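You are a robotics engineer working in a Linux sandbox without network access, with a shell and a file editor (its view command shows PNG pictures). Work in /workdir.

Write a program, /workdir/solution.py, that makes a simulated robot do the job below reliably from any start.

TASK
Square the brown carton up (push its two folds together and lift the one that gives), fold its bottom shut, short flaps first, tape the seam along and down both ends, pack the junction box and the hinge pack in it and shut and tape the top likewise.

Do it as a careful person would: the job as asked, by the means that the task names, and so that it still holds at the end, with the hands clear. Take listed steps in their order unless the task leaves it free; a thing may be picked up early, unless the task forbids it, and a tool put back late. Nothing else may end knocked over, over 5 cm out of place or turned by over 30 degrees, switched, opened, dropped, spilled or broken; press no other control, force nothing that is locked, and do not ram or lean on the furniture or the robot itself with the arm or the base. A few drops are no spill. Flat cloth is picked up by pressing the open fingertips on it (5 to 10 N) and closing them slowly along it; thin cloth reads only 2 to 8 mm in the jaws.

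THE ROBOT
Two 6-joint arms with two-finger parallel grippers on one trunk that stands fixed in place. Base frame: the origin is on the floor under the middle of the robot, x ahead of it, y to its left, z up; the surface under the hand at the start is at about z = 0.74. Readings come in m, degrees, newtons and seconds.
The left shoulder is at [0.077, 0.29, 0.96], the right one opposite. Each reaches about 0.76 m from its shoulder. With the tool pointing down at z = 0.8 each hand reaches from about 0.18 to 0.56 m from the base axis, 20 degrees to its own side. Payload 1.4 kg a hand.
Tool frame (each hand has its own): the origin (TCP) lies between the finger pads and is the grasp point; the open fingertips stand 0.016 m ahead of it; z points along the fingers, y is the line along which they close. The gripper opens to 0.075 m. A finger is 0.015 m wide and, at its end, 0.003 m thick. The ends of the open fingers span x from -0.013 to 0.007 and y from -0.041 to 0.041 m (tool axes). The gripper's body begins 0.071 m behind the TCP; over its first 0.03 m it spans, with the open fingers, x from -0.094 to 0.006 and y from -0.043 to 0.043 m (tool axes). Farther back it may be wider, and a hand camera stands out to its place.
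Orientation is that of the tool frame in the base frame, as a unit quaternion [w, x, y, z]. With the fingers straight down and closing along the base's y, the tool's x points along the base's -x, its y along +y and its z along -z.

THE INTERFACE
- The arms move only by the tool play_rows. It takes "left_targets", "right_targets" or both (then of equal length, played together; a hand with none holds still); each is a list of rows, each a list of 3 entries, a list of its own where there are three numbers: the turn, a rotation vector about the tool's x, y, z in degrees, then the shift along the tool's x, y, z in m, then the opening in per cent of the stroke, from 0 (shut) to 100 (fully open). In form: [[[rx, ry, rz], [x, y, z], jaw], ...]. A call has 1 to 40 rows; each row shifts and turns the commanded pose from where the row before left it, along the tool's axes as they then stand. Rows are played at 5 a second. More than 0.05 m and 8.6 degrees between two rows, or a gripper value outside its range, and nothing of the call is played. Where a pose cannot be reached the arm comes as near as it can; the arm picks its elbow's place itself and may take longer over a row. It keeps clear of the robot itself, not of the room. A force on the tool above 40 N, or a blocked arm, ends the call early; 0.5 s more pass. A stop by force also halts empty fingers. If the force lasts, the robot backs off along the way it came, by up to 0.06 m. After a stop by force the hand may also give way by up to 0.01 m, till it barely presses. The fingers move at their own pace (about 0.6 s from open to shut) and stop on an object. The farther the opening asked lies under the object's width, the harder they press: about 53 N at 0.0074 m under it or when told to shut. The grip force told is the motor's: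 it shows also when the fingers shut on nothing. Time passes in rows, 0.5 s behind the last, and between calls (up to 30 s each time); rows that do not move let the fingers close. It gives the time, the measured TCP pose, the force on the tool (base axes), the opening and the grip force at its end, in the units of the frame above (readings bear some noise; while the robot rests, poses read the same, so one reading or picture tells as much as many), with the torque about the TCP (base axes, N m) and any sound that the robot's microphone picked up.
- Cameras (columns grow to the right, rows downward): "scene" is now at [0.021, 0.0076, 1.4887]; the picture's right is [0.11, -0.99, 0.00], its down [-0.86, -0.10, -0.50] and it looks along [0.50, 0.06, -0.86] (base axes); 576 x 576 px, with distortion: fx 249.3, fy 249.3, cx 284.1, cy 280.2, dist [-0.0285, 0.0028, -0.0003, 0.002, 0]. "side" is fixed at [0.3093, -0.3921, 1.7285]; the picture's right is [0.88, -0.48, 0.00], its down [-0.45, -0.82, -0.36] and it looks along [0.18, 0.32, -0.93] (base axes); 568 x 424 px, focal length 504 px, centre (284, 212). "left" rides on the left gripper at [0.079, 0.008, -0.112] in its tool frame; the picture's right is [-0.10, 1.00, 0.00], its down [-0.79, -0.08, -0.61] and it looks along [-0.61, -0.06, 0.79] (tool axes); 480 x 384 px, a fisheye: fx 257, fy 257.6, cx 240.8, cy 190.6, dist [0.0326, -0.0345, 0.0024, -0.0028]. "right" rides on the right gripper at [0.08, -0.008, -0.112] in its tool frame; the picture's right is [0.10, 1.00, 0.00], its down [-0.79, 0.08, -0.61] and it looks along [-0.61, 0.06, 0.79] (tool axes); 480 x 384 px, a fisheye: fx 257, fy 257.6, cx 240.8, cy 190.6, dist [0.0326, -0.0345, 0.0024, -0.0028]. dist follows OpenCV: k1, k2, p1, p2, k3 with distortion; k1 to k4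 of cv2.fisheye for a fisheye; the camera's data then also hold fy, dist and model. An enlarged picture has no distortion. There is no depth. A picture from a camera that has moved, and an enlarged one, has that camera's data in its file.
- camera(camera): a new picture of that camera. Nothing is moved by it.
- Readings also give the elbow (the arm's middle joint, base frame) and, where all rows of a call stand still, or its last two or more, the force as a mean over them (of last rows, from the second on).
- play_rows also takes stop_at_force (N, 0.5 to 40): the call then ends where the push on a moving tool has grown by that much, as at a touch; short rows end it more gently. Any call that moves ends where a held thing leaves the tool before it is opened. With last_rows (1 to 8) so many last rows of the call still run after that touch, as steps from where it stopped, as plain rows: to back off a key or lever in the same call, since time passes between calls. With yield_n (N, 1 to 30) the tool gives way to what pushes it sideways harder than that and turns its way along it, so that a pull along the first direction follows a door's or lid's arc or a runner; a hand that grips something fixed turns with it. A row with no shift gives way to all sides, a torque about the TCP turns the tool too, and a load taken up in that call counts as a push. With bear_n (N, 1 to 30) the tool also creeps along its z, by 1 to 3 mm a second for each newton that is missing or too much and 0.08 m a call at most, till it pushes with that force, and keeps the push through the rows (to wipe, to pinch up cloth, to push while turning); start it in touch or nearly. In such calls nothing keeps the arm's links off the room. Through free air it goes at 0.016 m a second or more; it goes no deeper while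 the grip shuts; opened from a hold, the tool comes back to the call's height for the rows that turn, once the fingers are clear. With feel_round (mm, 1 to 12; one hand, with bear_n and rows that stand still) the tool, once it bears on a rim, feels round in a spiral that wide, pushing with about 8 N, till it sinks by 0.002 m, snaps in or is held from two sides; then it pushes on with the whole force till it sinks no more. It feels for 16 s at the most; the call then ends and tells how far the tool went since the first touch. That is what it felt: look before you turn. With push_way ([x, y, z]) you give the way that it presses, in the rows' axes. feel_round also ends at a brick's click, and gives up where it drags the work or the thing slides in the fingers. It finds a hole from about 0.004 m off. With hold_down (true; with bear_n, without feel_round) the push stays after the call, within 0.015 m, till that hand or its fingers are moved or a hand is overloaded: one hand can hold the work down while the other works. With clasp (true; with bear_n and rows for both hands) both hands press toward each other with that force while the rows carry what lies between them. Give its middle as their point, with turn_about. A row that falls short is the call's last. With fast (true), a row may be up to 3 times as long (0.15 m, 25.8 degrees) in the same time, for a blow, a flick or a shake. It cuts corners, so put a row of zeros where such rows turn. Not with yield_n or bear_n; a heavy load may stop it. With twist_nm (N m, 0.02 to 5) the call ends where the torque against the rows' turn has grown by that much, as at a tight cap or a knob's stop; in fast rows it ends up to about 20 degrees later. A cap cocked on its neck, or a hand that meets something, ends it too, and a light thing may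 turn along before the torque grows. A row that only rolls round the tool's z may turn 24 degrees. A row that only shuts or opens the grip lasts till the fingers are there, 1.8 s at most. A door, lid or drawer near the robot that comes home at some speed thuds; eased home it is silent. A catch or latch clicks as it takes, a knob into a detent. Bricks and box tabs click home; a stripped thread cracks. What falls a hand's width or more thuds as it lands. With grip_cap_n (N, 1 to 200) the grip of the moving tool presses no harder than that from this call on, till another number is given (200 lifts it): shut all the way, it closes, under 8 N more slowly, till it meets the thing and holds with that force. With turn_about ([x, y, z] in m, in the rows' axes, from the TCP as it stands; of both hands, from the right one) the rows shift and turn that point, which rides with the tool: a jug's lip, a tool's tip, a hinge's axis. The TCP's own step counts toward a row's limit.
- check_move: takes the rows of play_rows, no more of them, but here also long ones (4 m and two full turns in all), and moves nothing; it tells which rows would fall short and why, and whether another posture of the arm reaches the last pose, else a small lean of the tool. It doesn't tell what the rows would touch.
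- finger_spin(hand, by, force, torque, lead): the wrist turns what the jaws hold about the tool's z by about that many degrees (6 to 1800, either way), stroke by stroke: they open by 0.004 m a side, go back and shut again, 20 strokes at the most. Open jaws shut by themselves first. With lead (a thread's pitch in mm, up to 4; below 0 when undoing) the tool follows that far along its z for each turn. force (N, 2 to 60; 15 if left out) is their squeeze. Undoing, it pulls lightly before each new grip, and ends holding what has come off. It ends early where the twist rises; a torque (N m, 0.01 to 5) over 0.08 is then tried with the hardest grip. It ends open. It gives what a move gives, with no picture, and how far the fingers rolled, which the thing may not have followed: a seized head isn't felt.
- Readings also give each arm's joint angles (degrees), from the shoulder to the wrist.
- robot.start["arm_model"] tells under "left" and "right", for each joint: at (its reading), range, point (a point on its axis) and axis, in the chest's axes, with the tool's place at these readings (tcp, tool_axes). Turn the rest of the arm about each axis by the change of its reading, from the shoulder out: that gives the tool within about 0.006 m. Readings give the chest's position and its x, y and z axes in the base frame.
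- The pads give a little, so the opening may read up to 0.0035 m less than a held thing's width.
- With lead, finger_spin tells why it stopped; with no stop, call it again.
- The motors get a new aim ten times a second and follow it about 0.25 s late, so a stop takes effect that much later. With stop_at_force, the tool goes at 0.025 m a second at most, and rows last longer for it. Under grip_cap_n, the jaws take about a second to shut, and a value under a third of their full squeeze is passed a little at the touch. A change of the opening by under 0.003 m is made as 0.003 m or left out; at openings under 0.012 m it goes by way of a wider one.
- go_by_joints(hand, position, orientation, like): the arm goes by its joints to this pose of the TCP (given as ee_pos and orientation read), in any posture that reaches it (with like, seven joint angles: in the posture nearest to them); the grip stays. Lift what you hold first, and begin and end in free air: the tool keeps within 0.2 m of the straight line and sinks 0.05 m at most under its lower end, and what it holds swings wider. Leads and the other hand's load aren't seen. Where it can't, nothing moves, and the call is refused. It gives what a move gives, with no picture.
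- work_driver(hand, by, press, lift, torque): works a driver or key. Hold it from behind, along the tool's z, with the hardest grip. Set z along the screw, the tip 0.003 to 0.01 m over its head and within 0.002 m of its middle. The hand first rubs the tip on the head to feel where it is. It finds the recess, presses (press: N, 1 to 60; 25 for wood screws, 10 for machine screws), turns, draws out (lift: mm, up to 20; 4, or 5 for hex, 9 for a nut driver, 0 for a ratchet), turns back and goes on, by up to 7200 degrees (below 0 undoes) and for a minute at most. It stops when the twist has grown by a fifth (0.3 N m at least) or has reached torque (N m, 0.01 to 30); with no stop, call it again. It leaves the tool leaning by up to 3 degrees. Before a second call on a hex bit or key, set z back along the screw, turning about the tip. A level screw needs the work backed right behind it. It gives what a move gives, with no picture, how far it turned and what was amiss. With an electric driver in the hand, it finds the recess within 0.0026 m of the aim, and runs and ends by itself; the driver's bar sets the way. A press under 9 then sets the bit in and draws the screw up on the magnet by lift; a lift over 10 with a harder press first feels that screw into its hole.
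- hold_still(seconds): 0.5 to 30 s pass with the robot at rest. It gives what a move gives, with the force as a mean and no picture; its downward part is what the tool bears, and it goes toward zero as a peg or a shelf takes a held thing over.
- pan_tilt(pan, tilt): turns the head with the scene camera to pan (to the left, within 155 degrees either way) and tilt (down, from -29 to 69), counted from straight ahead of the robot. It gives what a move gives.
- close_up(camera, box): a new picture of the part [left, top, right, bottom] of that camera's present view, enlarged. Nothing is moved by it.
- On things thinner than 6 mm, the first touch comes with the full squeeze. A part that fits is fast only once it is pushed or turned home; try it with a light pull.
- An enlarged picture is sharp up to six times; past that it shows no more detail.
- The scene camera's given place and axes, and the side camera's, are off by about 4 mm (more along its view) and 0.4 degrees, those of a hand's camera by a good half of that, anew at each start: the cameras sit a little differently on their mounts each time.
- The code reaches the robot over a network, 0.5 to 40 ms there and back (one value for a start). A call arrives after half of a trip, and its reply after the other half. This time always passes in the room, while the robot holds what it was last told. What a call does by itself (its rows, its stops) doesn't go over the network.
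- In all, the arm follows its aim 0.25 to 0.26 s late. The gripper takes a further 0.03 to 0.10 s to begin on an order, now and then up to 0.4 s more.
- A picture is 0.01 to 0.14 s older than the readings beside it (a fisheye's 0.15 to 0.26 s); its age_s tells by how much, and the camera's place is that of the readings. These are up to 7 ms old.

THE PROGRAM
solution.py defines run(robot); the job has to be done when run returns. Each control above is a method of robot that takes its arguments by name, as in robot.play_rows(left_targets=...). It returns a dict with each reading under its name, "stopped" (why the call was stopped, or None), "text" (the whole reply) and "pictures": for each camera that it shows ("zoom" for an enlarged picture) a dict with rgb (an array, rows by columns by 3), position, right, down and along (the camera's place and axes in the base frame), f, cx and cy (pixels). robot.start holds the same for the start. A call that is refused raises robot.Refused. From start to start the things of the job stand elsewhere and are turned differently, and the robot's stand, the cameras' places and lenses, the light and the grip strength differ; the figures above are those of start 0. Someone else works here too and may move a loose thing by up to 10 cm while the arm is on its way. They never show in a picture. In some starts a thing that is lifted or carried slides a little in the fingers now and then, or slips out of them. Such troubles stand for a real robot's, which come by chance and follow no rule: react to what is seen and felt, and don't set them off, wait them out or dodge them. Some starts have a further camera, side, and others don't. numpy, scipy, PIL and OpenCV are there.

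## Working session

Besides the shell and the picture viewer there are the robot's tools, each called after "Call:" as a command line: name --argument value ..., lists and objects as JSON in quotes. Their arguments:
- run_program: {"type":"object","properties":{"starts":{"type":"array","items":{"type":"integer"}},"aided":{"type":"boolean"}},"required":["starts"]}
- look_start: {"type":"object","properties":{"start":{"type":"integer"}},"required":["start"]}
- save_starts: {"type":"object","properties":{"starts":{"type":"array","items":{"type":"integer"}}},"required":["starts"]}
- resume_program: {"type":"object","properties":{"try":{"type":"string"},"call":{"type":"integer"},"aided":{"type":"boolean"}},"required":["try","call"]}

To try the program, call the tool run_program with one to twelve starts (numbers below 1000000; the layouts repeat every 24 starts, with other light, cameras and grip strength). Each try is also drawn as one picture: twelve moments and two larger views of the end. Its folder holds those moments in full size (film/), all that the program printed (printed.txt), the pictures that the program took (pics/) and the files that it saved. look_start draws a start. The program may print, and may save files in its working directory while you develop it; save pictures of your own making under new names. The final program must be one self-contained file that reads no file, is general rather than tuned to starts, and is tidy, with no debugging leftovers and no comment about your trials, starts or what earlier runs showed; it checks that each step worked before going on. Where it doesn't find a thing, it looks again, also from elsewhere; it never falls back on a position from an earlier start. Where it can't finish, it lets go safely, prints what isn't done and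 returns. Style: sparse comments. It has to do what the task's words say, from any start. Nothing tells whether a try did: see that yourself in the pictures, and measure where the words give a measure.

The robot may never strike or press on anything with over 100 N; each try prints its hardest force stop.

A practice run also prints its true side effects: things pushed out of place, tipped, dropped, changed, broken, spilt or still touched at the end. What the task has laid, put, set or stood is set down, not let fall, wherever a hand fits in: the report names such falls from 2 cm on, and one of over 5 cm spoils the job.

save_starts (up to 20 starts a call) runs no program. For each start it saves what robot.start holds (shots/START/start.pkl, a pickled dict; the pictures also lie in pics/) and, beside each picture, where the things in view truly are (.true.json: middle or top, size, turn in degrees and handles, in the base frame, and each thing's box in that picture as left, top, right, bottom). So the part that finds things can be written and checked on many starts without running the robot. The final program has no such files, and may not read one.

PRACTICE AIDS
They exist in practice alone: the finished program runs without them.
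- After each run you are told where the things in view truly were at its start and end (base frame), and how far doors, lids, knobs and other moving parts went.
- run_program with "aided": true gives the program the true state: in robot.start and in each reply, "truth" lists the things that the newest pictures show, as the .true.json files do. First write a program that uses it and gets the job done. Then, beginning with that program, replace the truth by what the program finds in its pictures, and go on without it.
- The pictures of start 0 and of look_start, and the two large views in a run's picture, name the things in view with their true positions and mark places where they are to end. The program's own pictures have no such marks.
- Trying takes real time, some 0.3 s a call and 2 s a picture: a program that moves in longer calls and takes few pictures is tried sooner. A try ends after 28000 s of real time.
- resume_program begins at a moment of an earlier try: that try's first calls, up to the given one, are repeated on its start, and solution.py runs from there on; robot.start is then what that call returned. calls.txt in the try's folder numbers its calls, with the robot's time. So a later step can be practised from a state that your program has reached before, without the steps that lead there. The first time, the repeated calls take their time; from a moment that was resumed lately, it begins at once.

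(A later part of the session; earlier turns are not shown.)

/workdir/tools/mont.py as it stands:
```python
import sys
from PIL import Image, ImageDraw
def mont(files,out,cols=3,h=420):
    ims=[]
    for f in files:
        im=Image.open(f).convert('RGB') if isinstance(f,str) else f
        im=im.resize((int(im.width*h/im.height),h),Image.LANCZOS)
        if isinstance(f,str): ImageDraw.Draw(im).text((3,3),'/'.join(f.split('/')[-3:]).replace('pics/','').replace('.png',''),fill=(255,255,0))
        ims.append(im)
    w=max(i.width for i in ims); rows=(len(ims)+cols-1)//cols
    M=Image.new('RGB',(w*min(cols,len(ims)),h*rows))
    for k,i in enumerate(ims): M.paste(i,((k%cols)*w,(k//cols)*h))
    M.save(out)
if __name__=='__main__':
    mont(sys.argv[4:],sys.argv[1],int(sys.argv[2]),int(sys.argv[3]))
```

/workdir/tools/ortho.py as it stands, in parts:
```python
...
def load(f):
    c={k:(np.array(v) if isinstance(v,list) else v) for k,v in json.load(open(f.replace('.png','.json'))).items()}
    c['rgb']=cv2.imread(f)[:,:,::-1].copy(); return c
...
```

```bash
cd /workdir; cat src/work.py src/dev.py src/job.py
```

```text
ORIGIN = np.zeros(3)
CUBE = np.array([(x, y, z) for x in (-1, 1) for y in (-1, 1) for z in (-1, 1)])
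REST = {s: pose((0.36, k * 0.27 - 0.05, 1.03), down(-k * 15, 35)) for s, k in SIGN.items()}


class Work(Job):
    def around(self, *carton, but=None):
        solids = [(pose((0.5, 0, self.z - 0.1)), vec(1, 1, 0.1))] + self.others()
        if carton:
            K, angle, flaps = carton
            solids += [(K @ P, half) for n, (P, half) in enumerate(boards(angle, flaps)) if n - 4 != but]
        return solids

    def flat(self):
        K, angle, flaps = self.see()
        yaw = heading(K[:3, 0])
        return pose((*K[:2, 3], self.z), rot(Z, yaw)), yaw, angle, flaps

    def take_flap(self, back=0.0025):
        bot = self.bot
        C, yaw, *_ = self.flat()
        R = down(yaw + 180, 50, yaw + 90)
        hold = lambda h: tip(at(C, (0.075, 0.02, h)), down(-30, 45, -50))
        edge = lambda v, h: tip(at(C, (0.125, v, h)), R, vec(0, 0.0375, 0.016))
        self.move(left=hold(0.06), right=edge(-0.13, 0.04), jaws=dict(left=0, right=100))
        bot.play(left=bot.line("left", hold(0.02), speed=0.06), right=bot.line("right", edge(-0.128, 0.004), speed=0.06), rest=1); st("table", "left", "right")
        bot.go("right", edge(-0.107, 0.003), speed=0.02, rest=1); st("touch", "right")
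        bot.go("left", hold(0.009), pressing("left", hold(0.009), -Z * 16), speed=0.05, rest=1); st("press", "left", "right")
        A = bot.cmd["right"] @ pose(-Z * back)
        bot.go("right", A, rest=1)
        bot.go("right", A @ pose(-Y * 0.03), speed=0.02, rest=1); st("hooked", "right")
        bot.grip("right", 0, grip_cap_n=40); st("pinch", "right")
        bot.go("left", hold(0.012), hold(0.06)); st("free", "right")

    def crack_open(self):
        bot = self.bot
        C, yaw, _, flaps = self.flat()
        U = C[:3, 0]
        u, v, h = at(inv(C) @ bot.hand("right"), ORIGIN); print(u, v, h)
        stop = lambda h: tip(at(C, (-0.085, -0.02, h)), down(yaw + 80, 32, -45))
        self.move(left=stop(0.05))
        bot.go("left", stop(0.005), speed=0.05)

        def opened(a, push=20):
            c, s = arc(SHORT, a)
            T = pose(at(C, (u - SHORT + c, v, 0.048 + s)), down(yaw + 180, np.interp(a, (0, 45), (50, 58)), yaw + 90))
            return pressing("right", T, (c * Z - s * U) * push + Z, ORIGIN)

        bot.go("right", *[opened(a) for a in (15, 30, 45)], speed=0.05, rest=2); st("lifted", "right")
        bot.go("right", *[opened(a, 0) for a in (30, 15, 5)], speed=0.06); st("lowered", "right")
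        bot.grip("right", 60)
        bot.play(left=bot.line("left", stop(0.06)), right=bot.line("right", shifted(bot.cmd["right"] @ pose(-Z * 0.05), -Z * 0.01), shifted(bot.cmd["right"] @ pose(-Z * 0.05), Z * 0.06))); st("free")

    def push_folds(self):
        bot = self.bot
        C, yaw, angle, _ = self.flat()
        U = C[:3, 0]
        stop = lambda u, h: tip(at(C, (u, -0.01, h)), down(yaw + 90, 55, yaw + 20))

        def push(a, force=0.0, off=0.0):
            c, s = arc(1, a)
            u, h = (SHORT * c + 0.006, SHORT * s - 0.02) if a < 90 else (0.12 * c + 0.006 * s, 0.12 * s - 0.004 * c)
            along = (c * Z - s * U) - (c * U + s * Z) * np.interp(a, (20, 90, 130, 175), (2, 0.8, 0.8, 0))
            return pressing("right", tip(at(C, (0.1 + u + off, -0.01, BOARD + h)), down(yaw + 90, 25, yaw + 150)), unit(along) * force)

        self.move(left=stop(-0.12, 0.05), right=shifted(push(angle, 0, 0.025), Z * 0.05), jaws=dict(left=0, right=0))
        bot.play(left=bot.line("left", stop(-0.115, 0.004), stop(-0.098, 0.003), speed=0.05), right=bot.line("right", push(angle, 0, 0.02), push(angle), speed=0.05)); st("ready", "left", "right")
        left = [pressing("left", stop(-0.102, 0.003), U * 2)]
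        bot.play(left=left, right=[push(a, 1.5 + a / 45) for a in np.arange(angle, 120, 4)]); st("a120", "left", "right")
        angles = np.linspace(120, 142, 8)
        bot.play(left=[stop(u, 0.003) for u in np.linspace(-0.104, -0.125, 8)], right=[push(a, 1.5 + a / 45) for a in angles], rest=25); st("top", "left", "right")
        bot.play(right=[push(a) for a in np.arange(135, 75, -6)] + [push(80, 0, 0.02)], rest=2); st("back", "right")
        bot.play(left=bot.line("left", stop(-0.15, 0.02), stop(-0.16, 0.08)), right=bot.line("right", shifted(bot.cmd["right"], Z * 0.05))); st("free")

    def route(self, side, B, solids):
        bot = self.bot
        A, opening = bot.cmd[side], max(bot.opening(side), bot.jaw[side] * 0.00075)
        best = -np.inf, None
        clear = lambda T, up, back: shifted(T @ pose(-Z * back), Z * up)
        ways = [[]] + [[clear(T, up, back) for T in ends] for up, back in ((0, 0.05), (0.06, 0), (0.06, 0.05), (0.13, 0)) for ends in ((A,), (B,), (A, B))]
        ways += [[*way[:1], REST[side], *way[1:]] for way in ways[::3]]
        for way in ways:
            path = [A]
            for T in way + [B]:
                path += bot.swing(side, T, path[-1])
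            loss = 0.0
            for weight, score in ((1, room(np.array(path), solids, opening)), (0.3, ik(side, np.array(path))[1] / 8)):
                loss += weight * max(0, min(1, score[0], score[-1]) - score.min())
            if -loss > best[0]:
                best = -loss, path[1:]
            if loss < 0.1:
                break
        if best[0] < -0.4: print("!! route", side, best[0])
        return best[1]

    def travel(self, solids, jaws=None, **goals):
        return self.bot.play(**{s: self.route(s, T, solids) for s, T in goals.items()}, jaws=jaws)

    def carry(self, K, flaps, goal):
        bot = self.bot
        shape = boards(90, flaps)
        corners = np.concatenate([at(P, half * CUBE) for P, half in shape])
        over = lambda T, h: shifted(T, Z * (self.z + h - at(T, corners)[:, 2].min()))
        steps = 2 + int(max(np.degrees(np.linalg.norm(logm(goal[:3, :3] @ K[:3, :3].T))) / 3, np.linalg.norm((goal - K)[:2, 3]) / 0.008))
        way = [K] + [over(blend(K, goal, t), 0.02) for t in np.linspace(0, 1, steps)] + [over(goal, -0.002)]
        holds = {}
        for s in SIDES:
            end = np.sign(K[1, 0]) * SIGN[s]
            grips = [tip(vec(end * (LONG / 2 + BOARD), 0, 0), rot(X, a) @ frame(rot(Z, end * slant) @ Y, end * Z))
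                     for slant in (66, 70, 62, 58) for a in range(0, 360, 10)]
            grips = np.array(grips)
            score = np.min([ease(s, T @ grips, self.around(T, 90, flaps), 0.05) for T in way[::5] + way[-1:]], 0)
            holds[s] = grips[np.minimum(score, 1).argmax()], end
            print("grip", s, score.max(), np.unravel_index(np.minimum(score, 1).argmax(), (4, 36)))
        beside = lambda T, gap: {s: T @ shifted(G, X * end * gap) for s, (G, end) in holds.items()}
        clasp = lambda Ts, force=7: {s: [pressing(s, T @ G, -T[:3, 0] * end * force + Z * 0.4) for T in Ts] for s, (G, end) in holds.items()}
        slide = lambda goals, speed: bot.play(**{s: bot.line(s, T, speed=speed) for s, T in goals.items()})
        self.travel(self.around(K, 90, flaps), dict(left=66, right=66), **beside(K, 0.025)); st("beside", *SIDES)
        slide(beside(K, 0), 0.04); st("touch", *SIDES)
        bot.play(**{s: [pressing(s, K @ G, -K[:3, 0] * end * f) for f in range(1, 8)] for s, (G, end) in holds.items()}, rest=1); st("clasp", *SIDES)
        bot.play(**clasp([blend(K, way[1], t) for t in (0.2, 0.5, 0.8)]))
        for k in range(1, len(way) - 1, 6):
            bot.play(**clasp(way[:-1][k:k + 6])); st("way", *SIDES)
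            if np.linalg.norm((self.see()[0] - way[:-1][k:k + 6][-1])[:3, 3]) > 0.04: snap(); raise Halt("lost")
        bot.play(**clasp([blend(way[-2], way[-1], t) for t in (0.3, 0.6, 0.8, 1)]), rest=1); st("down", *SIDES)
        bot.play(**{s: [pressing(s, way[-1] @ G, -way[-1][:3, 0] * end * f) for f in range(6, -1, -1)] for s, (G, end) in holds.items()})
        slide(beside(way[-1], 0.03), 0.04); st("free", *SIDES)

    def flight(self, K, flaps, goal, height=0.02):
        corners = np.concatenate([at(P, half * CUBE) for P, half in boards(90, flaps)])
        over = lambda T, h: shifted(T, Z * (self.z + h - at(T, corners)[:, 2].min()))
        steps = 2 + int(max(np.degrees(np.linalg.norm(logm(goal[:3, :3] @ K[:3, :3].T))) / 5, np.linalg.norm((goal - K)[:2, 3]) / 0.012))
        return [K] + [over(blend(K, goal, t), height) for t in np.linspace(0, 1, steps)] + [over(goal, -0.002)]

    def lift_by_flap(self, K, angle, flaps, goal, among):
        bot = self.bot
        way, best = self.flight(K, flaps, goal), (-9,)
        for i in among:
            (B, half), end = boards(angle, flaps)[4 + i], 1 if i > 3 else -1
            options = [(s, g, k) for s in np.arange(-0.06, 0.07, 0.02) if abs(s) < half[0] - 0.02 for g in range(-50, 60, 10) for k in (1, -1)]
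            grips = np.array([B @ pose((s, end * (FLAP / 2 - 0.018), 0), frame(rot(Z, g) @ Y * -end, k * Z)) for s, g, k in options])
            solids = lambda T: [S for n, S in enumerate(self.around(T, angle, flaps)[::-1]) if n != 7 - i]
            for side in SIDES:
                score = np.min([ease(side, T @ grips, solids(T), 0.01) for T in way[::3] + way[-1:]]
                               + [ease(side, T @ grips @ pose(-Z * 0.045), solids(T), 0.03) for T in (K, way[-1])], 0)
                score = np.minimum(score, 1) - [abs(s) * 2 + abs(g) / 500 for s, g, _ in options]

                best = max(best, (score.max(), side, i, grips[score.argmax()]))
        _, side, i, G = best; print("pinch plan", best[:3])
        if best[0] < -0.1: raise Halt("no grip")
        self.travel(self.around(K, angle, flaps), {side: 40}, **{**REST, side: K @ G @ pose(-Z * 0.06)})
        bot.go(side, K @ G, speed=0.06, rest=1); st("at", side)
        bot.grip(side, 0, grip_cap_n=40); st("pinch", side)
        if bot.opening(side) < 0.001: raise Halt("missed")
        bot.go(side, way[1] @ G, speed=0.05); st("up", side)
        bot.play(**{side: [T @ G for T in way[1:-1]]}); st("over", side)
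        bot.go(side, way[-1] @ G, speed=0.04, rest=1); st("down", side)
        bot.grip(side, 40)
        bot.go(side, way[-1] @ G @ pose(-Z * 0.055)); st("free", side)

    def fold(self, K, angle, flaps, first, top, force):
        """Folds two opposite flaps in, each with the pad of a hand that straddles it."""
        bot, opening, end = self.bot, 0.028, 1 if first > 3 else -1
        start = min(flaps[first], flaps[first + 2])
        stations = np.linspace(start, top, 4)

        def bent(a):
            now = np.array(flaps, float)
            now[[first, first + 2]] = a
            return now

        def hand(i, style, a, gap=0.002):
            shift, lean, tilt, flip = style
            shape = boards(angle, bent(a))
            W, B = (K @ shape[i % 4][0])[:3, :3], K @ shape[4 + i][0]
            R = rot(np.cross(W[:, 2], Z), lean + np.interp(a, (0, 60, 100, 150), (-5, 5, 3, -10))) @ rot(W[:, 2], tilt) @ frame(-Z, flip * W[:, 2])
            point = vec(0.006 * np.clip(-3 * R[2, 0], 0, 1), -flip * opening / 2, 0.016)
            return tip(at(B, (shift * (1 if i == first else -1), end * ((0.055, 0.05)[first % 2] - FLAP / 2), -gap)), R, point), point, B[:3, 2]

        best = -np.inf,
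        for shift in (0, -0.022, 0.022):
            styles = [(shift, lean, tilt, flip) for lean in range(-20, 40, 10) for tilt in range(-64, 70, 8) for flip in (1, -1)]
            for share in (dict(left=first, right=first + 2), dict(left=first + 2, right=first)):
                paths = {s: np.array([[hand(i, style, a)[0] for a in stations] for style in styles]) for s, i in share.items()}
                scores = {s: np.min([ease(s, paths[s][:, k], self.around(K, angle, bent(a), but=i), opening) for k, a in enumerate(stations)], 0).clip(None, 1)
                          - [abs(style[1] - 20) / 200 + abs(style[2]) / 600 for style in styles] for s, i in share.items()}
                score, picks = pair(paths, scores, opening)
                if score > best[0]:
                    best = score, {s: (i, styles[picks[s]]) for s, i in share.items()}
        print("fold", best)
        plan = best[1]

        def push(s, a, force):
            T, point, _ = hand(*plan[s], a)
            return pressing(s, T, hand(*plan[s], np.interp(a, (0, 20, 70, 90, 150), (0, 0, 55, 88, 125)))[2] * force, point)

        def felt():
            spots = {s: at(inv(K @ boards(angle, flaps)[i % 4][0]) @ bot.hand(s), hand(i, style, 0)[1]) for s, (i, style) in plan.items()}
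            spots = {s: vec(p[2], end * p[1] - CREASES[first % 2] - 0.002) for s, p in spots.items()}
            both = np.degrees(np.arctan2(*sum(spots.values())))
            return {s: both if both < 50 else np.degrees(np.arctan2(*p)) for s, p in spots.items()}

        ready = {s: hand(*plan[s], start, 0.012)[0] for s in SIDES}
        self.travel(self.around(K, angle, flaps), dict(left=37, right=37), **{s: shifted(T, Z * 0.035) for s, T in ready.items()})
        bot.play(**{s: bot.line(s, T, hand(*plan[s], start)[0], speed=0.05) for s, T in ready.items()}); st("ready", *SIDES)
        now, forces = dict.fromkeys(SIDES, start), dict.fromkeys(SIDES, force / 2)
        for _ in range(24):
            aims = {s: min(now[s] + 12, min(now.values()) + 20, top) for s in SIDES}
            ok = bot.play(**{s: [blend(bot.cmd[s], push(s, aims[s], forces[s]), t) for t in (0.5, 1)] for s in SIDES})
            now = felt(); st(f"fold {[round(v) for v in now.values()]} {[round(float(v), 1) for v in forces.values()]}", *SIDES)
            forces = {s: np.clip(forces[s] + np.clip((aims[s] - now[s]) / 5, -1, 2), 1, 2 * force) for s in SIDES}
            if not ok or abs(self.see()[1] - 90) > 15: snap(); raise Halt("cut short")
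            if min(now.values()) > top - 4:
                break
        snap()
        self.robot.hold_still(seconds=4)
        bot.play(**{s: [push(s, top * (1 - 0.45 * t), forces[s] * max(0, 0.6 - t)) for t in np.linspace(0.1, 1, 8)] for s in SIDES})
        bot.play(**{s: bot.line(s, shifted(bot.cmd[s], Z * 0.03)) for s in SIDES}); st("released", *SIDES)




import copy, pickle, time, os, json
np.set_printoptions(precision=4, suppress=True, linewidth=200)


class Counter:
    def __init__(self, robot, n):
        self._r, self.n, self.start, self.Refused = robot, n, robot.start, robot.Refused

    def __getattr__(self, name):
        f = getattr(self._r, name)
        def call(**k):
            self.n += 1
            return f(**k)
        return call


class Dev(Bot):
    job = None

    def __init__(self, robot):
        st = globals().get("RESUME")
        Bot.__init__(self, Counter(robot, st["n"] if st else 0))
        self.log, self.truth, self.cams = [], {}, {}
        if st:
            self.cmd = {s: np.array(v) for s, v in st["cmd"].items()}
            self.sent = {s: np.array(v) for s, v in st["sent"].items()}
            self.drag = {s: np.array(v) for s, v in st["drag"].items()}
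            self.jaw = st["jaw"]
            self.truth = st["truth"]
            self.offset, self.load = st["offset"], st["load"]
        self.note(robot.start)

    def note(self, r):
        self.fresh = set()
        for t in r.get("truth", []) or []:
            n = t["name"].replace("brown carton ", "")
            self.truth[n] = t
            self.fresh.add(n)

    def after(self):
        self.note(self.last)
        self.log.append(dict(n=self.robot.n, offset=dict(self.offset), load=dict(self.load), job=copy.deepcopy({k: v for k, v in vars(self.job).items() if k not in ("bot", "robot", "top")}) if self.job else None, cmd={s: T.tolist() for s, T in self.cmd.items()}, sent={s: T.tolist() for s, T in self.sent.items()}, drag={s: T.tolist() for s, T in self.drag.items()}, jaw=dict(self.jaw), truth=dict(self.truth), fresh=list(self.fresh),
                             r={k: v for k, v in self.last.items() if k not in ("pictures", "truth")}))
        pickle.dump(self.log, open("log.pkl", "wb"))
        extra = [l for l in self.last["text"].split("\n") if not re.match(r"(left|right)[_ ](ee_pos|orientation|force|mean force|torque|opening|finger_force|joint|elbow)|chest|head|clock|stopped in|stops so far", l)]
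        if extra:
            print("   >>", self.robot.n, extra)

    def show(self, tag, *sides):
        print(f"[{self.robot.n}] {tag}", end="")
        for s in sides:
            M, C = self.hand(s), self.cmd[s]
            print(f" {s[0].upper()}: p", M[:3, 3].round(3), "dp", ((M[:3, 3] - C[:3, 3]) * 1000).round(0).astype(int),
                  "F", self.force(s).round(0).astype(int), "op", round(self.opening(s) * 1000, 1), end="")
        print()

    def carton(self):
        T = self.truth
        f = lambda n: (("%d" if n in self.fresh else "(%d)") % T[n]["now"]) if n in T else "?"
        c = T.get("inside", {})
        print("     walls", f("left wall"), f("right wall"), f("back wall"), "| bot LRFB", *[f(s + " bottom flap") for s in ("left", "right", "front", "back")],
              "| top", *[f(s + " top flap") for s in ("left", "right", "front", "back")], "|", c.get("top"), c.get("yaw"),
              *([T["brown carton"]["centre"], T["brown carton"]["tilt"]] if "brown carton" in self.fresh else []))

    def zoom(self, cam, P, size):
        if cam not in self.cams or cam in SIDES:
            self.cams[cam] = {k: v for k, v in self.robot.camera(camera=cam)["pictures"][cam].items()}
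        c = self.cams[cam]
        u = project(c, P)
        h = size / 2 * c["f"] / ((np.asarray(P) - c["position"]) @ c["along"])
        H, W = c["rgb"].shape[:2]
        box = [max(0, u[0] - h), max(0, u[1] - h), min(W, u[0] + h), min(H, u[1] + h)]
        try:
            r = self.robot.close_up(camera=cam, box=[int(round(v)) for v in box])
        except self.robot.Refused as e:
            print("zoom refused", e); return
        self.note(r)
        r["pictures"]["zoom"]["rgb"]
        return r["pictures"]["zoom"]

    def head(self, P):
        d = np.asarray(P) - vec(0, 0, 1.5)
        self.last = self.robot.pan_tilt(pan=float(np.degrees(np.arctan2(d[1], d[0]))), tilt=float(min(68, np.degrees(np.arctan2(-d[2], np.hypot(*d[:2]))))))
        self.cams.pop("scene", None)
        self.after()


def quiet(fn):
    """Sends the prints to out.txt."""
    def run(robot):
        import contextlib, traceback
        with open("out.txt", "w") as f, contextlib.redirect_stdout(f):
            try:
                fn(robot)
            except Exception:
                traceback.print_exc(file=f)
    return run


def flat(b):
    c=b.truth["inside"]; z=b.truth["junction box"]["foot_top_z"][0]
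    return pose([c["top"][0],c["top"][1],z],rot(Z,c["yaw"]))@pose([0,0.0397,0]), c["yaw"]


def gunframe(b):
    g = b.truth["red tape gun"]
    return pose(g["handles"][0], rot(Z, g["yaw"]))


def guntruth(b):
    g = b.truth["red tape gun"]; h = vec(*g["handles"][0]); d = vec(*g["centre"]) - h
    R0 = b.read("right")[:3, :3] @ getattr(b, "gunR", np.array([[0, 0, -1], [0, 1, 0], [1, 0, 0.0]]))
    def err(w):
        R = expm(w) @ R0
        return np.r_[(R @ vec(0.0933, 0.0173, 0) - d) * 10, R[2, 2] - np.cos(np.radians(g["tilt"])), w * 0.02]
    return pose(h, expm(least_squares(err, np.zeros(3)).x) @ R0)


WALLS = ("front", "right", "back", "left")


def cartontruth(b):
    T = b.truth
    th = [T[n]["now"] if n != "back wall" else 180 - T[n]["now"] for n in ("left wall", "right wall", "back wall") if n in b.fresh] or [getattr(b, "th", 2 if "left wall" not in T else T["left wall"]["now"])]
    b.th = th = th[0]
    names = ["brown carton"] + [w + " wall" for w in WALLS[1:]] + [w + e for e in (" bottom flap", " top flap") for w in WALLS]
    flaps = vec(*[T[n]["now"] if n in T else 0 for n in names[4:]])
    A, B = [], []
    for n, (P, half) in zip(names, boards(th, flaps)):
        if n in b.fresh:
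            A.append(P[:3, 3]); B.append(T[n]["centre"])
            if "pivot" in T[n] and "flap" in n:
                A.append(at(P, Y * FLAP / 2 * (1 if "bottom" in n else -1))); B.append(T[n]["pivot"])
    if "inside" in b.fresh:
        A.append(vec(0, -0.0397, 0)); B.append(T["inside"]["top"])
    c = T.get("brown carton") or T["inside"]
    K = T.get("K")
    if K is None:
        K = pose(T["inside"]["top"], rot(Z, c["yaw"])) @ pose(Y * 0.0397)
    if len(A) > 1:
        A, B = np.array(A), np.array(B)
        K = nudged(K, least_squares(lambda d: np.r_[(at(nudged(K, d), A) - B).ravel(), d * 0.002], np.zeros(6)).x)
    T["K"] = K
    return K, th, flaps


class Aided(Work):
    def see(self):
        return cartontruth(self.bot)

    def others(self):
        return [(pose(t["centre"], rot(Z, t["yaw"])), vec(*t["size"]) / 2) for n, t in self.bot.truth.items() if n in ("junction box", "hinge pack", "red tape gun") and t["foot_top_z"][0] < self.z + 0.003]


def begin(robot):
    b = Dev(robot)
    j = Aided(b)
    b.job = j
    if "RESUME" in globals():
        vars(j).update(RESUME["job"])
    def st(tag, *sides):
        K, th, f = cartontruth(b)
        s = f"[{b.robot.n}] {tag} K{K[:3, 3].round(3)} ypr{Rotation.from_matrix(K[:3, :3]).as_euler('ZYX', True).round().astype(int)} th {th:.0f} FRBL {f.round().astype(int)}"
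        for h in sides:
            s += f" {h[0].upper()}{(at(inv(K) @ b.hand(h), TIP) * 1000).round().astype(int)} F{b.force(h).round().astype(int)} o{b.opening(h) * 1000:.1f}"
        print(re.sub(r"\[ +", "[", re.sub(" +", " ", s)))
    def snap(size=0.45, cam="side", P=None):
        b.zoom(cam if cam != "side" or "side" in robot.start["pictures"] else "scene", cartontruth(b)[0][:3, 3] if P is None else P, size)
    globals().update(st=st, snap=snap)
    return b, j


SIGN = {"left": 1, "right": -1}
PARK = {"left": pose((0.2, 0.47, 1.0), down(50, 10)), "right": pose((0.17, -0.5, 1.0), down(-60, 10))}
SURVEY = ((0.36, 0.27, 0.97, 60, 10, -20), (0.44, 0.2, 0.93, 10, 15, -10), (0.42, 0.14, 0.9, -20, 45, -70),
          (0.46, 0.16, 0.92, -30, 45, -25), (0.42, 0.17, 0.97, -95, 20, -40))


class Job:
    def __init__(self, bot):
        self.bot, self.robot = bot, bot.robot
        self.z = 0.74

    def move(self, jaws=None, rest=0, **goals):
        return self.bot.play(**{s: self.bot.swing(s, T) for s, T in goals.items()}, jaws=jaws, rest=rest)

    def zoom(self, point, size):
        u, v = project(self.scene, point)
        half = size / 2 * self.scene["f"] / ((point - self.scene["position"]) @ self.scene["along"])
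        box = np.clip([u - half, v - half, u + half, v + half], 0, self.pixels).round().astype(int).tolist()
        cam = self.robot.close_up(camera="scene", box=box)["pictures"]["zoom"]
        return placed({k: cam[k] for k in ("rgb", "f", "cx", "cy")}, view(self.scene))

    def survey(self):
        bot = self.bot
        self.move(**PARK)
        self.robot.pan_tilt(pan=-12, tilt=58)
        self.scene = dict(self.robot.camera(camera="scene")["pictures"]["scene"].items())
        self.pixels = len(self.scene["rgb"])
        cams = [self.scene] + [self.zoom(vec(0.52, y, self.z), 0.55) for y in (0.15, -0.45, -0.15)]
        top = mosaic(cams, self.z)
        L = at(inv(cartontruth(bot)[0]), grid(self.z))
        usable = (abs(L[..., 0] - 0.07) > 0.19) | (abs(L[..., 1]) > 0.14)
        shots = []
        for x, y, z, yaw, lean, toward in SURVEY:
            self.move(rest=1, **{s: pose((x, k * y - 0.08, z), down(k * yaw, lean, k * toward)) for s, k in SIGN.items()})
            for s in SIDES:
                cam = dict(self.robot.camera(camera=s)["pictures"][s].items())
                found = locate(cam, top, self.z, usable)
                if found:
                    shots.append((s, ik(s, bot.read(s))[0], inv(bot.read(s)) @ view(cam), cam, *found[1:]))
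        self.scene, self.z, arms = calibrate(self.scene, self.z, shots)
        self.scene.pop("rgb")
        print("calib", [len(s[4]) for s in shots], "z", self.z, bot.truth["junction box"]["foot_top_z"][0], [np.degrees(a[:6]).round(1) for a in arms.values()])
        for s in SIDES:
            bot.offset[s] = arms[s][:6]
            bot.cmd[s] = bot.hand(s)
        self.mount = {s: nudged(mount, arms[s][6:]) for s, _, mount, *_ in shots}
        self.move(**{s: pose((0.36, k * 0.2 - 0.05, 0.95), down(-k * 20, 20)) for s, k in SIGN.items()})
```

```bash
cd /workdir; cat src/eye.py; cat tools/mk.py tools/last.sh; for f in e12 e13 e30 e33 e34; do echo "#### $f"; cat exp/$f.py; done
```

```text
def view(cam):
    return pose(cam["position"], frame(cam["along"], cam["down"]))


def placed(cam, T):
    return dict(cam, position=T[:3, 3], right=T[:3, 0], down=T[:3, 1], along=T[:3, 2])


def project(cam, P):
    x, y, z = np.moveaxis(at(inv(view(cam)), P), -1, 0)
    if cam.get("model") == "fisheye":
        r = np.hypot(x, y) + 1e-12
        t = np.minimum(np.arctan2(r, z), 1.3)
        s = t * np.polyval([*cam["dist"][::-1], 1], t * t) / r
        x, y = x * s, y * s
    else:
        x, y = x / z, y / z
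        if "dist" in cam:
            k1, k2, p1, p2, k3 = cam["dist"]
            r = x * x + y * y
            s = np.polyval([k3, k2, k1, 1], r)
            x, y = x * s + 2 * p1 * x * y + p2 * (r + 2 * x * x), y * s + p1 * (r + 2 * y * y) + 2 * p2 * x * y
    return np.stack([cam["cx"] + cam["f"] * x, cam["cy"] + cam.get("fy", cam["f"]) * y], -1) - 0.5


def sample(cam, P, image=None):
    """The picture's colours at a grid of points, and where it shows them."""
    uv = project(cam, P).astype(np.float32)
    image = cam["rgb"] if image is None else image
    h, w = image.shape[:2]
    seen = (uv[..., 0] > 1) & (uv[..., 0] < w - 2) & (uv[..., 1] > 1) & (uv[..., 1] < h - 2)
    if cam.get("model") == "fisheye":
        seen &= np.hypot(uv[..., 0] - cam["cx"], uv[..., 1] - cam["cy"]) < cam["f"]
    return cv2.remap(image, uv[..., 0], uv[..., 1], cv2.INTER_LINEAR, borderMode=cv2.BORDER_REPLICATE), seen


CELL = 0.00125
CORNER = vec(0.1, -0.85)


def grid(z):
    x, y = np.meshgrid(CORNER[0] + CELL * np.arange(680), CORNER[1] + CELL * np.arange(1120), indexing="ij")
    return np.stack([x, y, np.full_like(x, z)], -1)


def mosaic(cams, z):
    G = grid(z)
    top = np.zeros(G.shape, np.uint8)
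    for cam in cams:
        image, seen = sample(cam, G)
        top[seen] = image[seen]
    return top


def grain(rgb):
    g = np.log(rgb.astype(np.float32).sum(-1) + 20)
    return np.clip(cv2.GaussianBlur(g, (0, 0), 1.2) - cv2.GaussianBlur(g, (0, 0), 5), -0.08, 0.08)


def nudged(T, d):
    return pose(T[:3, 3] + d[:3], expm(d[3:6]) @ T[:3, :3])


def locate(cam, top, z, usable, reaches=(44, 8, 3)):
    """Matches a hand picture to the table's grain: the camera as it truly stands, table points and their pixels."""
    G, ref, half = grid(z), grain(top), 16
    for reach in reaches:
        image, seen = sample(cam, G)
        ray = G - cam["position"]
        seen &= np.linalg.norm(ray, axis=-1) < 2.2 * abs(ray[0, 0, 2])
        good = cv2.erode((seen & usable).astype(np.uint8), np.ones((2 * half, 2 * half), np.uint8))
        mine, m = grain(image), half + reach
        a, b = [], []
        for i in range(m, G.shape[0] - m, 14):
            for j in range(m, G.shape[1] - m, 14):
                if not good[i, j]:
                    continue
                score = cv2.matchTemplate(ref[i - m:i + m + 1, j - m:j + m + 1], mine[i - half:i + half + 1, j - half:j + half + 1], cv2.TM_CCOEFF_NORMED)
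                p, q = np.unravel_index(score.argmax(), score.shape)
                if score[p, q] > (0.55 if reach > 10 else 0.75) and 0 < p < 2 * reach and 0 < q < 2 * reach:
                    peak = [(s[2] - s[0]) / (4 * s[1] - 2 * s[0] - 2 * s[2] + 1e-9) for s in (score[p - 1:p + 2, q], score[p, q - 1:q + 2])]
                    a.append(G[i, j])
                    b.append(G[i, j] + CELL * vec(p - reach + peak[0], q - reach + peak[1], 0))
        if len(a) < 15:
            return None
        a, b = np.array(a), np.array(b)
        keep = cv2.findHomography(a[:, :2] * 1000, b[:, :2] * 1000, cv2.RANSAC, 3 if reach > 10 else 1.2)[1].ravel() > 0
        if keep.sum() < 15:
            return None
        points, pixels, V = b[keep], project(cam, a[keep]), view(cam)
        fit = least_squares(lambda d: np.r_[(project(placed(cam, nudged(V, d)), points) - pixels).ravel(), d[:3] * 50, d[3:] * 10], np.zeros(6), loss="soft_l1")
        cam = placed(cam, nudged(V, fit.x))
    return cam, points, pixels


def calibrate(scene, z, shots):
    """Fits the scene camera's place, the table's height, the joints' offsets and the hand cameras' mounts to matched pictures."""
    spread = np.r_[[0.004] * 3, [0.007] * 3, 0.01, ([0.012, 0.012, 0.02, 0.05, 0.04, 0.05] + [0.002] * 3 + [0.004] * 3) * 2,
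                   ([0.001] * 3 + [0.006] * 3) * len(shots)]

    def errors(x):
        out, eye = [x / spread], scene["position"] + x[:3]
        for i, (side, q, mount, cam, points, pixels) in enumerate(shots):
            arm, some = x[7 + 12 * SIDES.index(side):], slice(None, None, len(points) // 30 + 1)
            ray = (points[some] - scene["position"]) @ expm(x[3:6]).T
            T = nudged(fk(side, q + arm[:6] + droop(q)), x[31 + 6 * i:]) @ nudged(mount, arm[6:])
            out.append((project(placed(cam, T), eye + ray * (z + x[6] - eye[2]) / ray[:, 2:]) - pixels[some]).ravel() / 0.35)
        return np.concatenate(out)

    x = least_squares(errors, np.zeros(len(spread)), x_scale=spread, loss="soft_l1", f_scale=3, max_nfev=12).x
    return placed(scene, nudged(view(scene), x)), z + x[6], dict(left=x[7:19], right=x[19:31])
#!/usr/bin/env python3
"""mk.py exp.py [run_dir call]: builds solution.py for an experiment"""
import sys,pickle,glob
src=''.join(open(f'/workdir/src/{n}.py').read() for n in ('kin','eye','box','plan','bot','job','work','dev'))
if len(sys.argv)>2:
    d=glob.glob(f'/workdir/runs/{sys.argv[2]}*')[0]
    log=pickle.load(open(d+'/log.pkl','rb')); n=int(sys.argv[3])
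    e=dict([l for l in log if l['n']<=n][-1],n=n,r=None)
    src+='\nRESUME=pickle.loads(%r)\n'%pickle.dumps(e)
open('/workdir/solution.py','w').write(src+open(sys.argv[1]).read()+'\nrun=quiet(run)\n')
#!/bin/bash
# last.sh [cols] [height] [n]: prints the newest try's output and makes v/a.png of its last n zooms
d=$(ls -d /workdir/runs/* | tail -1); echo $d; cut -c1-260 $d/out.txt
ls $d/pics/*zoom.png >/dev/null 2>&1 && python3 /workdir/tools/mont.py /workdir/v/a.png ${1:-4} ${2:-360} $(ls $d/pics/*zoom.png | tail -${3:-${1:-4}})
#### e12

def run(robot):
    b=Dev(robot)
    G=gunframe(b); yaw=b.truth["red tape gun"]["yaw"]; print(b.truth["red tape gun"])
    R=down(yaw,10,yaw); p=at(G,[-0.005,0,0])
    b.play(left=b.swing("left",pose([0.3,0.3,0.95],down(0))),right=b.swing("right",pose(p+Z*0.1,R)))
    b.zoom("right",at(G,[0.13,0,0]),0.3)
    b.go("right",pose(p,R),speed=0.06); b.show("at","right")
    b.grip("right",0,grip_cap_n=5); b.show("grip","right")
    R0=down(yaw)
    for h in (0.05,0.1,0.15,0.2,0.27):
        b.go("right",pose(p+Z*h-X*h*0.15,R0),speed=0.06); b.show(f"h{h}","right"); print(b.truth["red tape gun"],"red tape gun" in b.fresh)
    b.grip("right",0,grip_cap_n=200); b.show("grip","right"); print(b.last["right_finger_force"])
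    b.zoom("right",at(b.read("right"),[0,0,0.15]),0.35)
    b.zoom("scene",at(b.read("right"),[0,0,0.1]),0.4)
    T=pose([0.40,-0.25,0.98],down(0,50,70)@rot(Z,0))
    T[:3,:3]=rot(Z,70)@frame(vec(*arc(1,40))[[0,0,1]]*[1,0,-1],Z)
    b.go("right",T); b.show("over","right"); print(b.truth["red tape gun"])
    b.zoom("right",at(b.read("right"),[0,0,0.15]),0.35)
    b.zoom("scene",at(b.read("right"),[0,0,0.15]),0.3)
    b.zoom("side",at(b.read("right"),[0,0,0.15]),0.3)
#### e13

def run(robot):
    b=Dev(robot)
    C,yaw=flat(b); U,V=C[:3,0],C[:3,1]
    ROL=vec(0,-0.0335,0.25); GROL=vec(0.2345,-0.0335,0)
    b.load["right"]=(3.0,vec(0,0.015,0.125))
    def GR(h,a): 
        x=vec(np.cos(np.radians(a)),0,-np.sin(np.radians(a))); y=vec(-x[2],0,x[0])
        return rot(Z,h)@np.column_stack([x,y,np.cross(x,y)])
    H=[pose([0,0,0.015],np.array([[0, 0, -1], [0, 1, 0], [1, 0, 0.0]]))]
    T=lambda p,h,a: tip(p,GR(h,a),GROL)@inv(H[0])
    def st(tag):
        b.show(tag,"right"); G=guntruth(b); C=flat(b)[0]
        print("   roller",at(inv(C)@G,GROL).round(3),"head",np.degrees(np.arctan2(G[0,2],-G[1,2])).round(),"alpha",np.degrees(-np.arcsin(G[2,0])).round(),"tilt",b.truth["red tape gun"]["tilt"])
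    def stroke(p,h,a,L,F):
        d=-rot(Z,h)@X
        b.go("right",T(p+Z*0.05,h,a),rest=2); st("over")
        H[0]=inv(b.cmd["right"])@guntruth(b); print(H[0].round(3))
        b.go("right",T(p+Z*0.03,h,a),rest=2); st("over")
        H[0]=inv(b.cmd["right"])@guntruth(b)
        b.go("right",T(p,h,a),speed=0.05); st("touch")
        pr=lambda s: pressing("right",T(p+d*s,h,a),-Z*F,at(H[0],GROL))
        b.go("right",pr(0),speed=0.05,rest=4); st("press")
        b.play(right=[pr(s) for s in np.arange(0.01,L,0.01)]); st("end")
        b.zoom("scene",p+d*L/2,0.25)
        b.go("right",T(p+d*L+Z*0.06,h,a)); st("up")
        b.zoom("side",p+d*L/2,0.25)
    stroke(at(C,[0.06,0.03,0.024]),62,50,0.1,12)
    C=flat(b)[0]
    stroke(at(C,[0.04,-0.112,0.024]),80,45,0.1,10)
    C=flat(b)[0]
    stroke(at(C,[-0.03,0.04,0.022]),15,55,0.09,10)
#### e30

def run(robot):
    b,j=begin(robot)
    j.survey()
    for back in (0.0025,0.001,0):
        j.take_flap(back)
        if b.opening("right")>0.001: break
    else: return
    j.crack_open()
    j.push_folds()
    K,th,f=j.see()
    if abs(th-90)>6: snap(); return
    j.carry(K,f,pose((0.47,-0.08,0),rot(Z,-95)@rot(X,-90)))
    snap()
    K,th,f=j.see()
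    j.fold(K,f,dict(left=(3,0),right=(1,0)),125,4)
    snap()
#### e33

def run(robot):
    b,j=begin(robot)
    K,th,f=j.see(); yaw=heading(K[:3,0]); W=K[:3,2]
    def P(s,a,force=0,gap=0.002,th=82):
        i=dict(left=3,right=1)[s]; now=f.copy(); now[i]=a
        B=K@shifted(boards(th,now)[4+i][0],X*0.07*(np.cos(np.radians(th0))-np.cos(np.radians(th))))
        p=at(B,(0.022*SIGN[s],FLAP/2-np.interp(a,(0,135),(0.052,0.042)),-gap))
        R=rot(W,-SIGN[s]*np.interp(a,(0,60,135),(15,25,15)))@down(yaw+90,8)
        pt=vec(0,SIGN[s]*0.017,0.016)
        return pressing(s,tip(p,R,pt),unit(B[:3,2]-0.2*Z)*force,pt)
    th0=th
    j.travel(j.around(K,th,f),dict(left=45,right=45),**{s:shifted(P(s,0,0,0.015,th),Z*0.045) for s in SIDES})
    b.play(**{s:b.line(s,P(s,0,0,0.015,th),speed=0.05) for s in SIDES}); st("ready",*SIDES)
    b.play(**{s:[P(s,0,0,g,th) for g in np.linspace(0.015,0.002,4)] for s in SIDES}); st("touch",*SIDES)
    b.play(**{s:[P(s,a,a/6,0.003,th) for a in range(11)] for s in SIDES},rest=1); st("sq",*SIDES)
    for lo,hi in ((10,30),(30,60),(60,90),(90,115),(115,135)):
        ok=b.play(**{s:[P(s,a,np.interp(a,(10,60),(1.7,3.5))) for a in range(lo,hi+1,5)] for s in SIDES},rest=1); st(f"a{hi}",*SIDES)
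        if not ok or abs(j.see()[1]-90)>15: snap(); return
    snap()
    b.robot.hold_still(seconds=5)
    b.play(**{s:[P(s,a) for a in range(135,55,-8)] for s in SIDES},rest=2); st("rel",*SIDES)
    b.play(**{s:[P(s,a) for a in range(55,30,-8)] for s in SIDES},rest=20); st("rel",*SIDES)
    snap()
#### e34

def run(robot):
    b,j=begin(robot)
    j.fold(*j.see(),0,90,7)
    snap()
```

View /workdir/start0/pics/000_side.png

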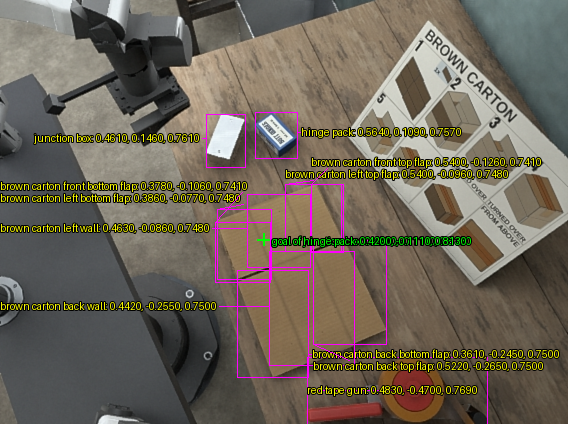

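```bash
cd /workdir; cat runs/060_start10/out.txt; cat runs/061_start10/out.txt; ls runs/061_start10 runs/061_start10/film; python3 -c "
import json
for t in json.load(open('shots/10/pics/000_scene.true.json')): print(t)
" | cut -c1-600
```

```text
fold (np.float64(0.150511367153701), {'left': (3, (-0.022, 30, 0, -1)), 'right': (1, (-0.022, 10, -16, 1))})
[100] ready K[0.439 -0.052 0.865] ypr[-96 0 -90] th 87 FRBL [-2 90 -6 79 1 1 1 -1] L[-41 -63 -26] F[-1 0 2] o28.2 R[46 -56 -17] F[0 0 2] o27.5
[101] fold K[0.438 -0.051 0.865] ypr[-96 0 -90] th 87 FRBL [-2 124 -6 116 2 1 1 -1] L[-45 -31 -24] F[-4 0 0] o27.8 R[52 -27 -19] F[0 0 0] o27.5
[102] fold K[0.438 -0.051 0.865] ypr[-96 0 -90] th 87 FRBL [-2 149 -6 136 2 1 1 -1] L[-54 -17 -23] F[-4 -1 2] o27.8 R[64 -12 -20] F[-2 0 2] o27.5
[103] fold K[0.438 -0.051 0.865] ypr[-96 0 -90] th 87 FRBL [-2 166 -6 145 2 1 1 -1] L[-60 -11 -23] F[3 -7 6] o27.2 R[76 -2 -21] F[2 5 6] o27.2
[108] released K[0.438 -0.051 0.865] ypr[-96 0 -90] th 87 FRBL [-2 100 -6 87 2 1 1 -1] L[-63 -101 -20] F[-3 0 -2] o28.2 R[53 -109 -27] F[0 1 -2] o27.5
fold (np.float64(0.46977088448302845), {'left': (0, (0, 30, -40, 1)), 'right': (2, (0, 30, -64, 1))})
!! limit right -4.5 [  5.  58. -59.  93. -67. -65.]
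[110] ready K[0.429 -0.044 0.865] ypr[-86 0 -90] th 88 FRBL [0 100 -5 87 1 1 1 -1] L[-6 -96 -59] F[-2 2 -1] o28.2 R[27 -88 74] F[7 -1 0] o27.5
[111] fold K[0.428 -0.051 0.865] ypr[-90 0 -90] th 92 FRBL [26 100 8 87 1 1 1 -1] L[-9 -92 -39] F[-8 2 7] o28.5 R[16 -88 63] F[12 -1 3] o28.2
[112] fold K[0.423 -0.051 0.865] ypr[-90 0 -90] th 93 FRBL [79 100 10 88 4 1 -3 -1] L[-5 -66 -16] F[-4 0 7] o28.2 R[15 -83 63] F[7 -2 9] o28.2
[113] fold K[0.417 -0.051 0.864] ypr[-90 0 -90] th 93 FRBL [90 100 10 90 9 1 -7 -1] L[-10 -56 2] F[-4 4 13] o27.5 R[18 -78 65] F[4 -3 11] o28.2
!! stopped stopped in row 5 (right hand): the held thing left the tool; the commanded pose is now the measured one
[117] released K[0.385 -0.038 0.865] ypr[-90 0 -90] th 92 FRBL [52 100 -1 87 1 1 -1 -1] L[-19 -109 27] F[0 -1 -2] o28.2 R[61 -111 82] F[-5 1 -2] o27.5
fold (np.float64(0.17832621162154996), {'left': (0, (-0.022, 30, -64, 1)), 'right': (2, (-0.022, 30, -64, 1))})
!! limit right -4.3 [ 12.  55. -59.  78. -66. -45.]
[110] ready K[0.431 -0.051 0.865] ypr[-96 0 -90] th 87 FRBL [-1 100 -6 87 2 1 0 -1] L[-21 -110 -63] F[-3 -1 0] o28.2 R[-20 -104 76] F[6 1 2] o27.5
[111] fold [7, 7] [3.5, 3.5] K[0.426 -0.052 0.865] ypr[-97 0 -90] th 88 FRBL [10 100 4 87 2 1 0 -1] L[-23 -109 -47] F[-8 1 0] o28.5 R[-20 -103 65] F[11 -2 0] o28.2
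[112] fold [11, 11] [3.3, 3.3] K[0.428 -0.056 0.865] ypr[-97 0 -90] th 89 FRBL [13 100 8 87 1 1 1 -1] L[-23 -109 -44] F[-9 2 0] o28.5 R[-24 -103 61] F[9 -2 1] o28.2
[113] fold [16, 16] [4.9, 4.9] K[0.428 -0.057 0.865] ypr[-97 0 -90] th 89 FRBL [17 100 12 87 1 1 1 -1] L[-24 -108 -40] F[-10 3 1] o28.5 R[-24 -102 58] F[12 -1 0] o28.2
[114] fold [24, 24] [6.3, 6.3] K[0.422 -0.057 0.865] ypr[-99 0 -90] th 89 FRBL [29 100 15 87 2 1 0 -1] L[-24 -104 -29] F[-9 1 1] o28.5 R[-24 -102 56] F[13 -2 3] o28.2
[115] fold [33, 33] [7.0, 7.0] K[0.422 -0.056 0.865] ypr[-99 0 -90] th 89 FRBL [39 100 23 87 2 1 0 -1] L[-24 -99 -22] F[-7 1 4] o28.5 R[-25 -100 51] F[11 -3 4] o28.2
[116] fold [60, 62] [7.7, 7.7] K[0.363 -0.026 0.873] ypr[-108 0 -97] th 88 FRBL [19 100 0 87 1 1 -2 -1] L[-38 -97 61] F[-3 1 3] o27.8 R[-21 -93 68] F[8 0 4] o28.2
[117] fold [83, 74] [6.7, 6.7] K[0.359 -0.026 0.871] ypr[-110 0 -97] th 88 FRBL [20 100 -9 87 1 1 7 -1] L[-37 -69 65] F[-1 1 7] o28.2 R[-19 -80 74] F[7 0 11] o28.2
[118] fold [114, 74] [5.7, 6.7] K[0.36 -0.027 0.865] ypr[-109 0 -93] th 88 FRBL [16 100 -13 102 1 1 15 -1] L[-29 -41 58] F[2 0 6] o28.2 R[-20 -81 79] F[2 0 14] o28.2
[119] fold [120, 75] [4.7, 8.7] K[0.357 -0.026 0.866] ypr[-109 0 -93] th 88 FRBL [15 100 -16 108 1 1 13 -1] L[-29 -36 58] F[0 1 0] o28.2 R[-20 -79 80] F[2 2 18] o28.2
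[120] fold [119, 75] [3.7, 10.7] K[0.356 -0.026 0.867] ypr[-110 0 -93] th 88 FRBL [15 100 -15 107 1 1 12 -1] L[-28 -37 58] F[-2 2 1] o27.8 R[-20 -79 81] F[2 0 20] o28.2
[121] fold [118, 77] [2.7, 12.7] K[0.356 -0.026 0.867] ypr[-110 0 -93] th 88 FRBL [15 100 -15 107 1 1 11 -1] L[-28 -37 58] F[-2 1 0] o27.8 R[-19 -77 79] F[4 0 20] o28.2
[122] fold [115, 82] [1.7, 14.0] K[0.356 -0.027 0.868] ypr[-110 0 -94] th 89 FRBL [14 100 -30 104 1 1 10 -1] L[-27 -40 59] F[-2 4 0] o27.8 R[-21 -69 98] F[5 0 20] o28.8
[123] fold [114, 89] [1.0, 14.0] K[0.354 -0.027 0.868] ypr[-112 0 -93] th 90 FRBL [13 100 -37 104 1 1 6 -1] L[-30 -40 59] F[-1 4 0] o27.8 R[-23 -63 105] F[6 -1 22] o29.4
[128] released K[0.359 -0.036 0.865] ypr[-104 0 -90] th 88 FRBL [14 100 -19 87 1 1 0 -1] L[-19 -125 55] F[0 0 -2] o28.2 R[-23 -123 101] F[-2 0 -1] o27.5
runs/061_start10:
calls.txt
film
film.png
log.pkl
out.txt
pics
printed.txt
solution.py

runs/061_start10/film:
00_197s.png
01_209s.png
02_209s.png
03_224s.png
04_224s.png
05_240s.png
06_240s.png
07_253s.png
08_253s.png
09_254s.png
10_254s.png
11_262s.png
time_s
things
```

```bash
cd /workdir; ls -la v | head -60; for r in runs/00[3-9]* runs/01* runs/02*; do echo $r $(ls $r/pics | grep zoom | grep png | wc -l); done; python3 -c "
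import json
d=json.load(open('shots/10/pics/000_scene.true.json'))
for t in d['things']: print(t)
" | cut -c1-700
```

```text
total 8068
drwxr-xr-x  2 agent agent    4096 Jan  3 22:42 .
drwxr-xr-x 10 agent agent    4096 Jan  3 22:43 ..
-rw-r--r--  1 agent agent  485230 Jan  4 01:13 a.png
-rw-r--r--  1 agent agent 1453342 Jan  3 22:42 b.png
-rw-r--r--  1 agent agent 3194601 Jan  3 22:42 lay0.png
-rw-r--r--  1 agent agent 3114992 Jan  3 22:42 lay1.png
runs/003_start0 6
runs/004_start0 0
runs/005_start0 7
runs/006_start2 4
runs/007_start0 4
runs/008_start0 1
runs/009_start0 5
runs/010_start0 3
runs/011_start0 5
runs/012_start19 3
runs/013_start19 2
runs/014_start19 5
runs/015_start10 4
runs/016_start10 4
runs/017_start10 4
runs/018_start10 0
runs/018_start19 0
runs/019_start10 3
runs/020_start10 3
runs/021_start10 3
runs/022_start10 2
runs/023_start10 5
runs/024_start10 5
runs/025_start10 6
runs/026_start10 6
runs/027_start10 6
runs/028_start10 3
runs/028_start19 3
runs/028_start5 3
runs/029_start10 3
{'name': 'brown carton', 'centre': [0.485, -0.015, 0.75], 'size': [0.2, 0.091, 0.004], 'yaw': -84.0, 'tilt': 0, 'foot_top_z': [0.748, 0.752]}
{'name': 'junction box', 'centre': [0.399, 0.188, 0.769], 'size': [0.102, 0.054, 0.042], 'yaw': -84.0, 'tilt': 0, 'foot_top_z': [0.748, 0.79], 'box': [246, 293, 285, 321]}
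{'name': 'brown carton inside', 'top': [0.446, -0.019, 0.822], 'size': [0.188, 0.128], 'yaw': -84.0}
{'name': 'hinge pack', 'centre': [0.544, 0.283, 0.765], 'size': [0.085, 0.05, 0.034], 'yaw': 23.0, 'tilt': 0, 'foot_top_z': [0.748, 0.782], 'box': [245, 250, 262, 278]}
{'name': 'brown carton right bottom flap', 'centre': [0.425, -0.192, 0.753], 'handles': [[0.396, -0.172, 0.752]], 'moves': 'turns', 'axis': [-0.1, 0.99, -0.03], 'pivot': [0.461, -0.188, 0.753], 'now': -0.0, 'shut_open': [90.0, 0.0]}
{'name': 'red tape gun', 'centre': [0.555, -0.399, 0.777], 'size': [0.307, 0.125, 0.058], 'yaw': 6.0, 'tilt': 0, 'foot_top_z': [0.748, 0.806], 'handles': [[0.464, -0.426, 0.777]], 'box': [446, 269, 499, 367]}
{'name': 'brown carton back bottom flap', 'centre': [0.418, -0.162, 0.759], 'handles': [[0.394, -0.197, 0.759]], 'moves': 'turns', 'axis': [0.1, -0.99, 0.0], 'pivot': [0.454, -0.159, 0.759], 'now': 0.0, 'shut_open': [90.0, 0.0], 'box': [351, 319, 423, 354]}
{'name': 'brown carton back wall', 'centre': [0.499, -0.154, 0.759], 'moves': 'turns', 'axis': [-0.99, -0.1, 0.0], 'pivot': [0.509, -0.253, 0.757], 'now': 178.0, 'shut_open': [90.0, 0.0], 'box': [351, 292, 422, 331]}
```

```bash
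cd /workdir; python3 tools/mont.py v/a.png 3 480 $(ls runs/003_start0/pics/*zoom.png)
```

```text
(no output)
```

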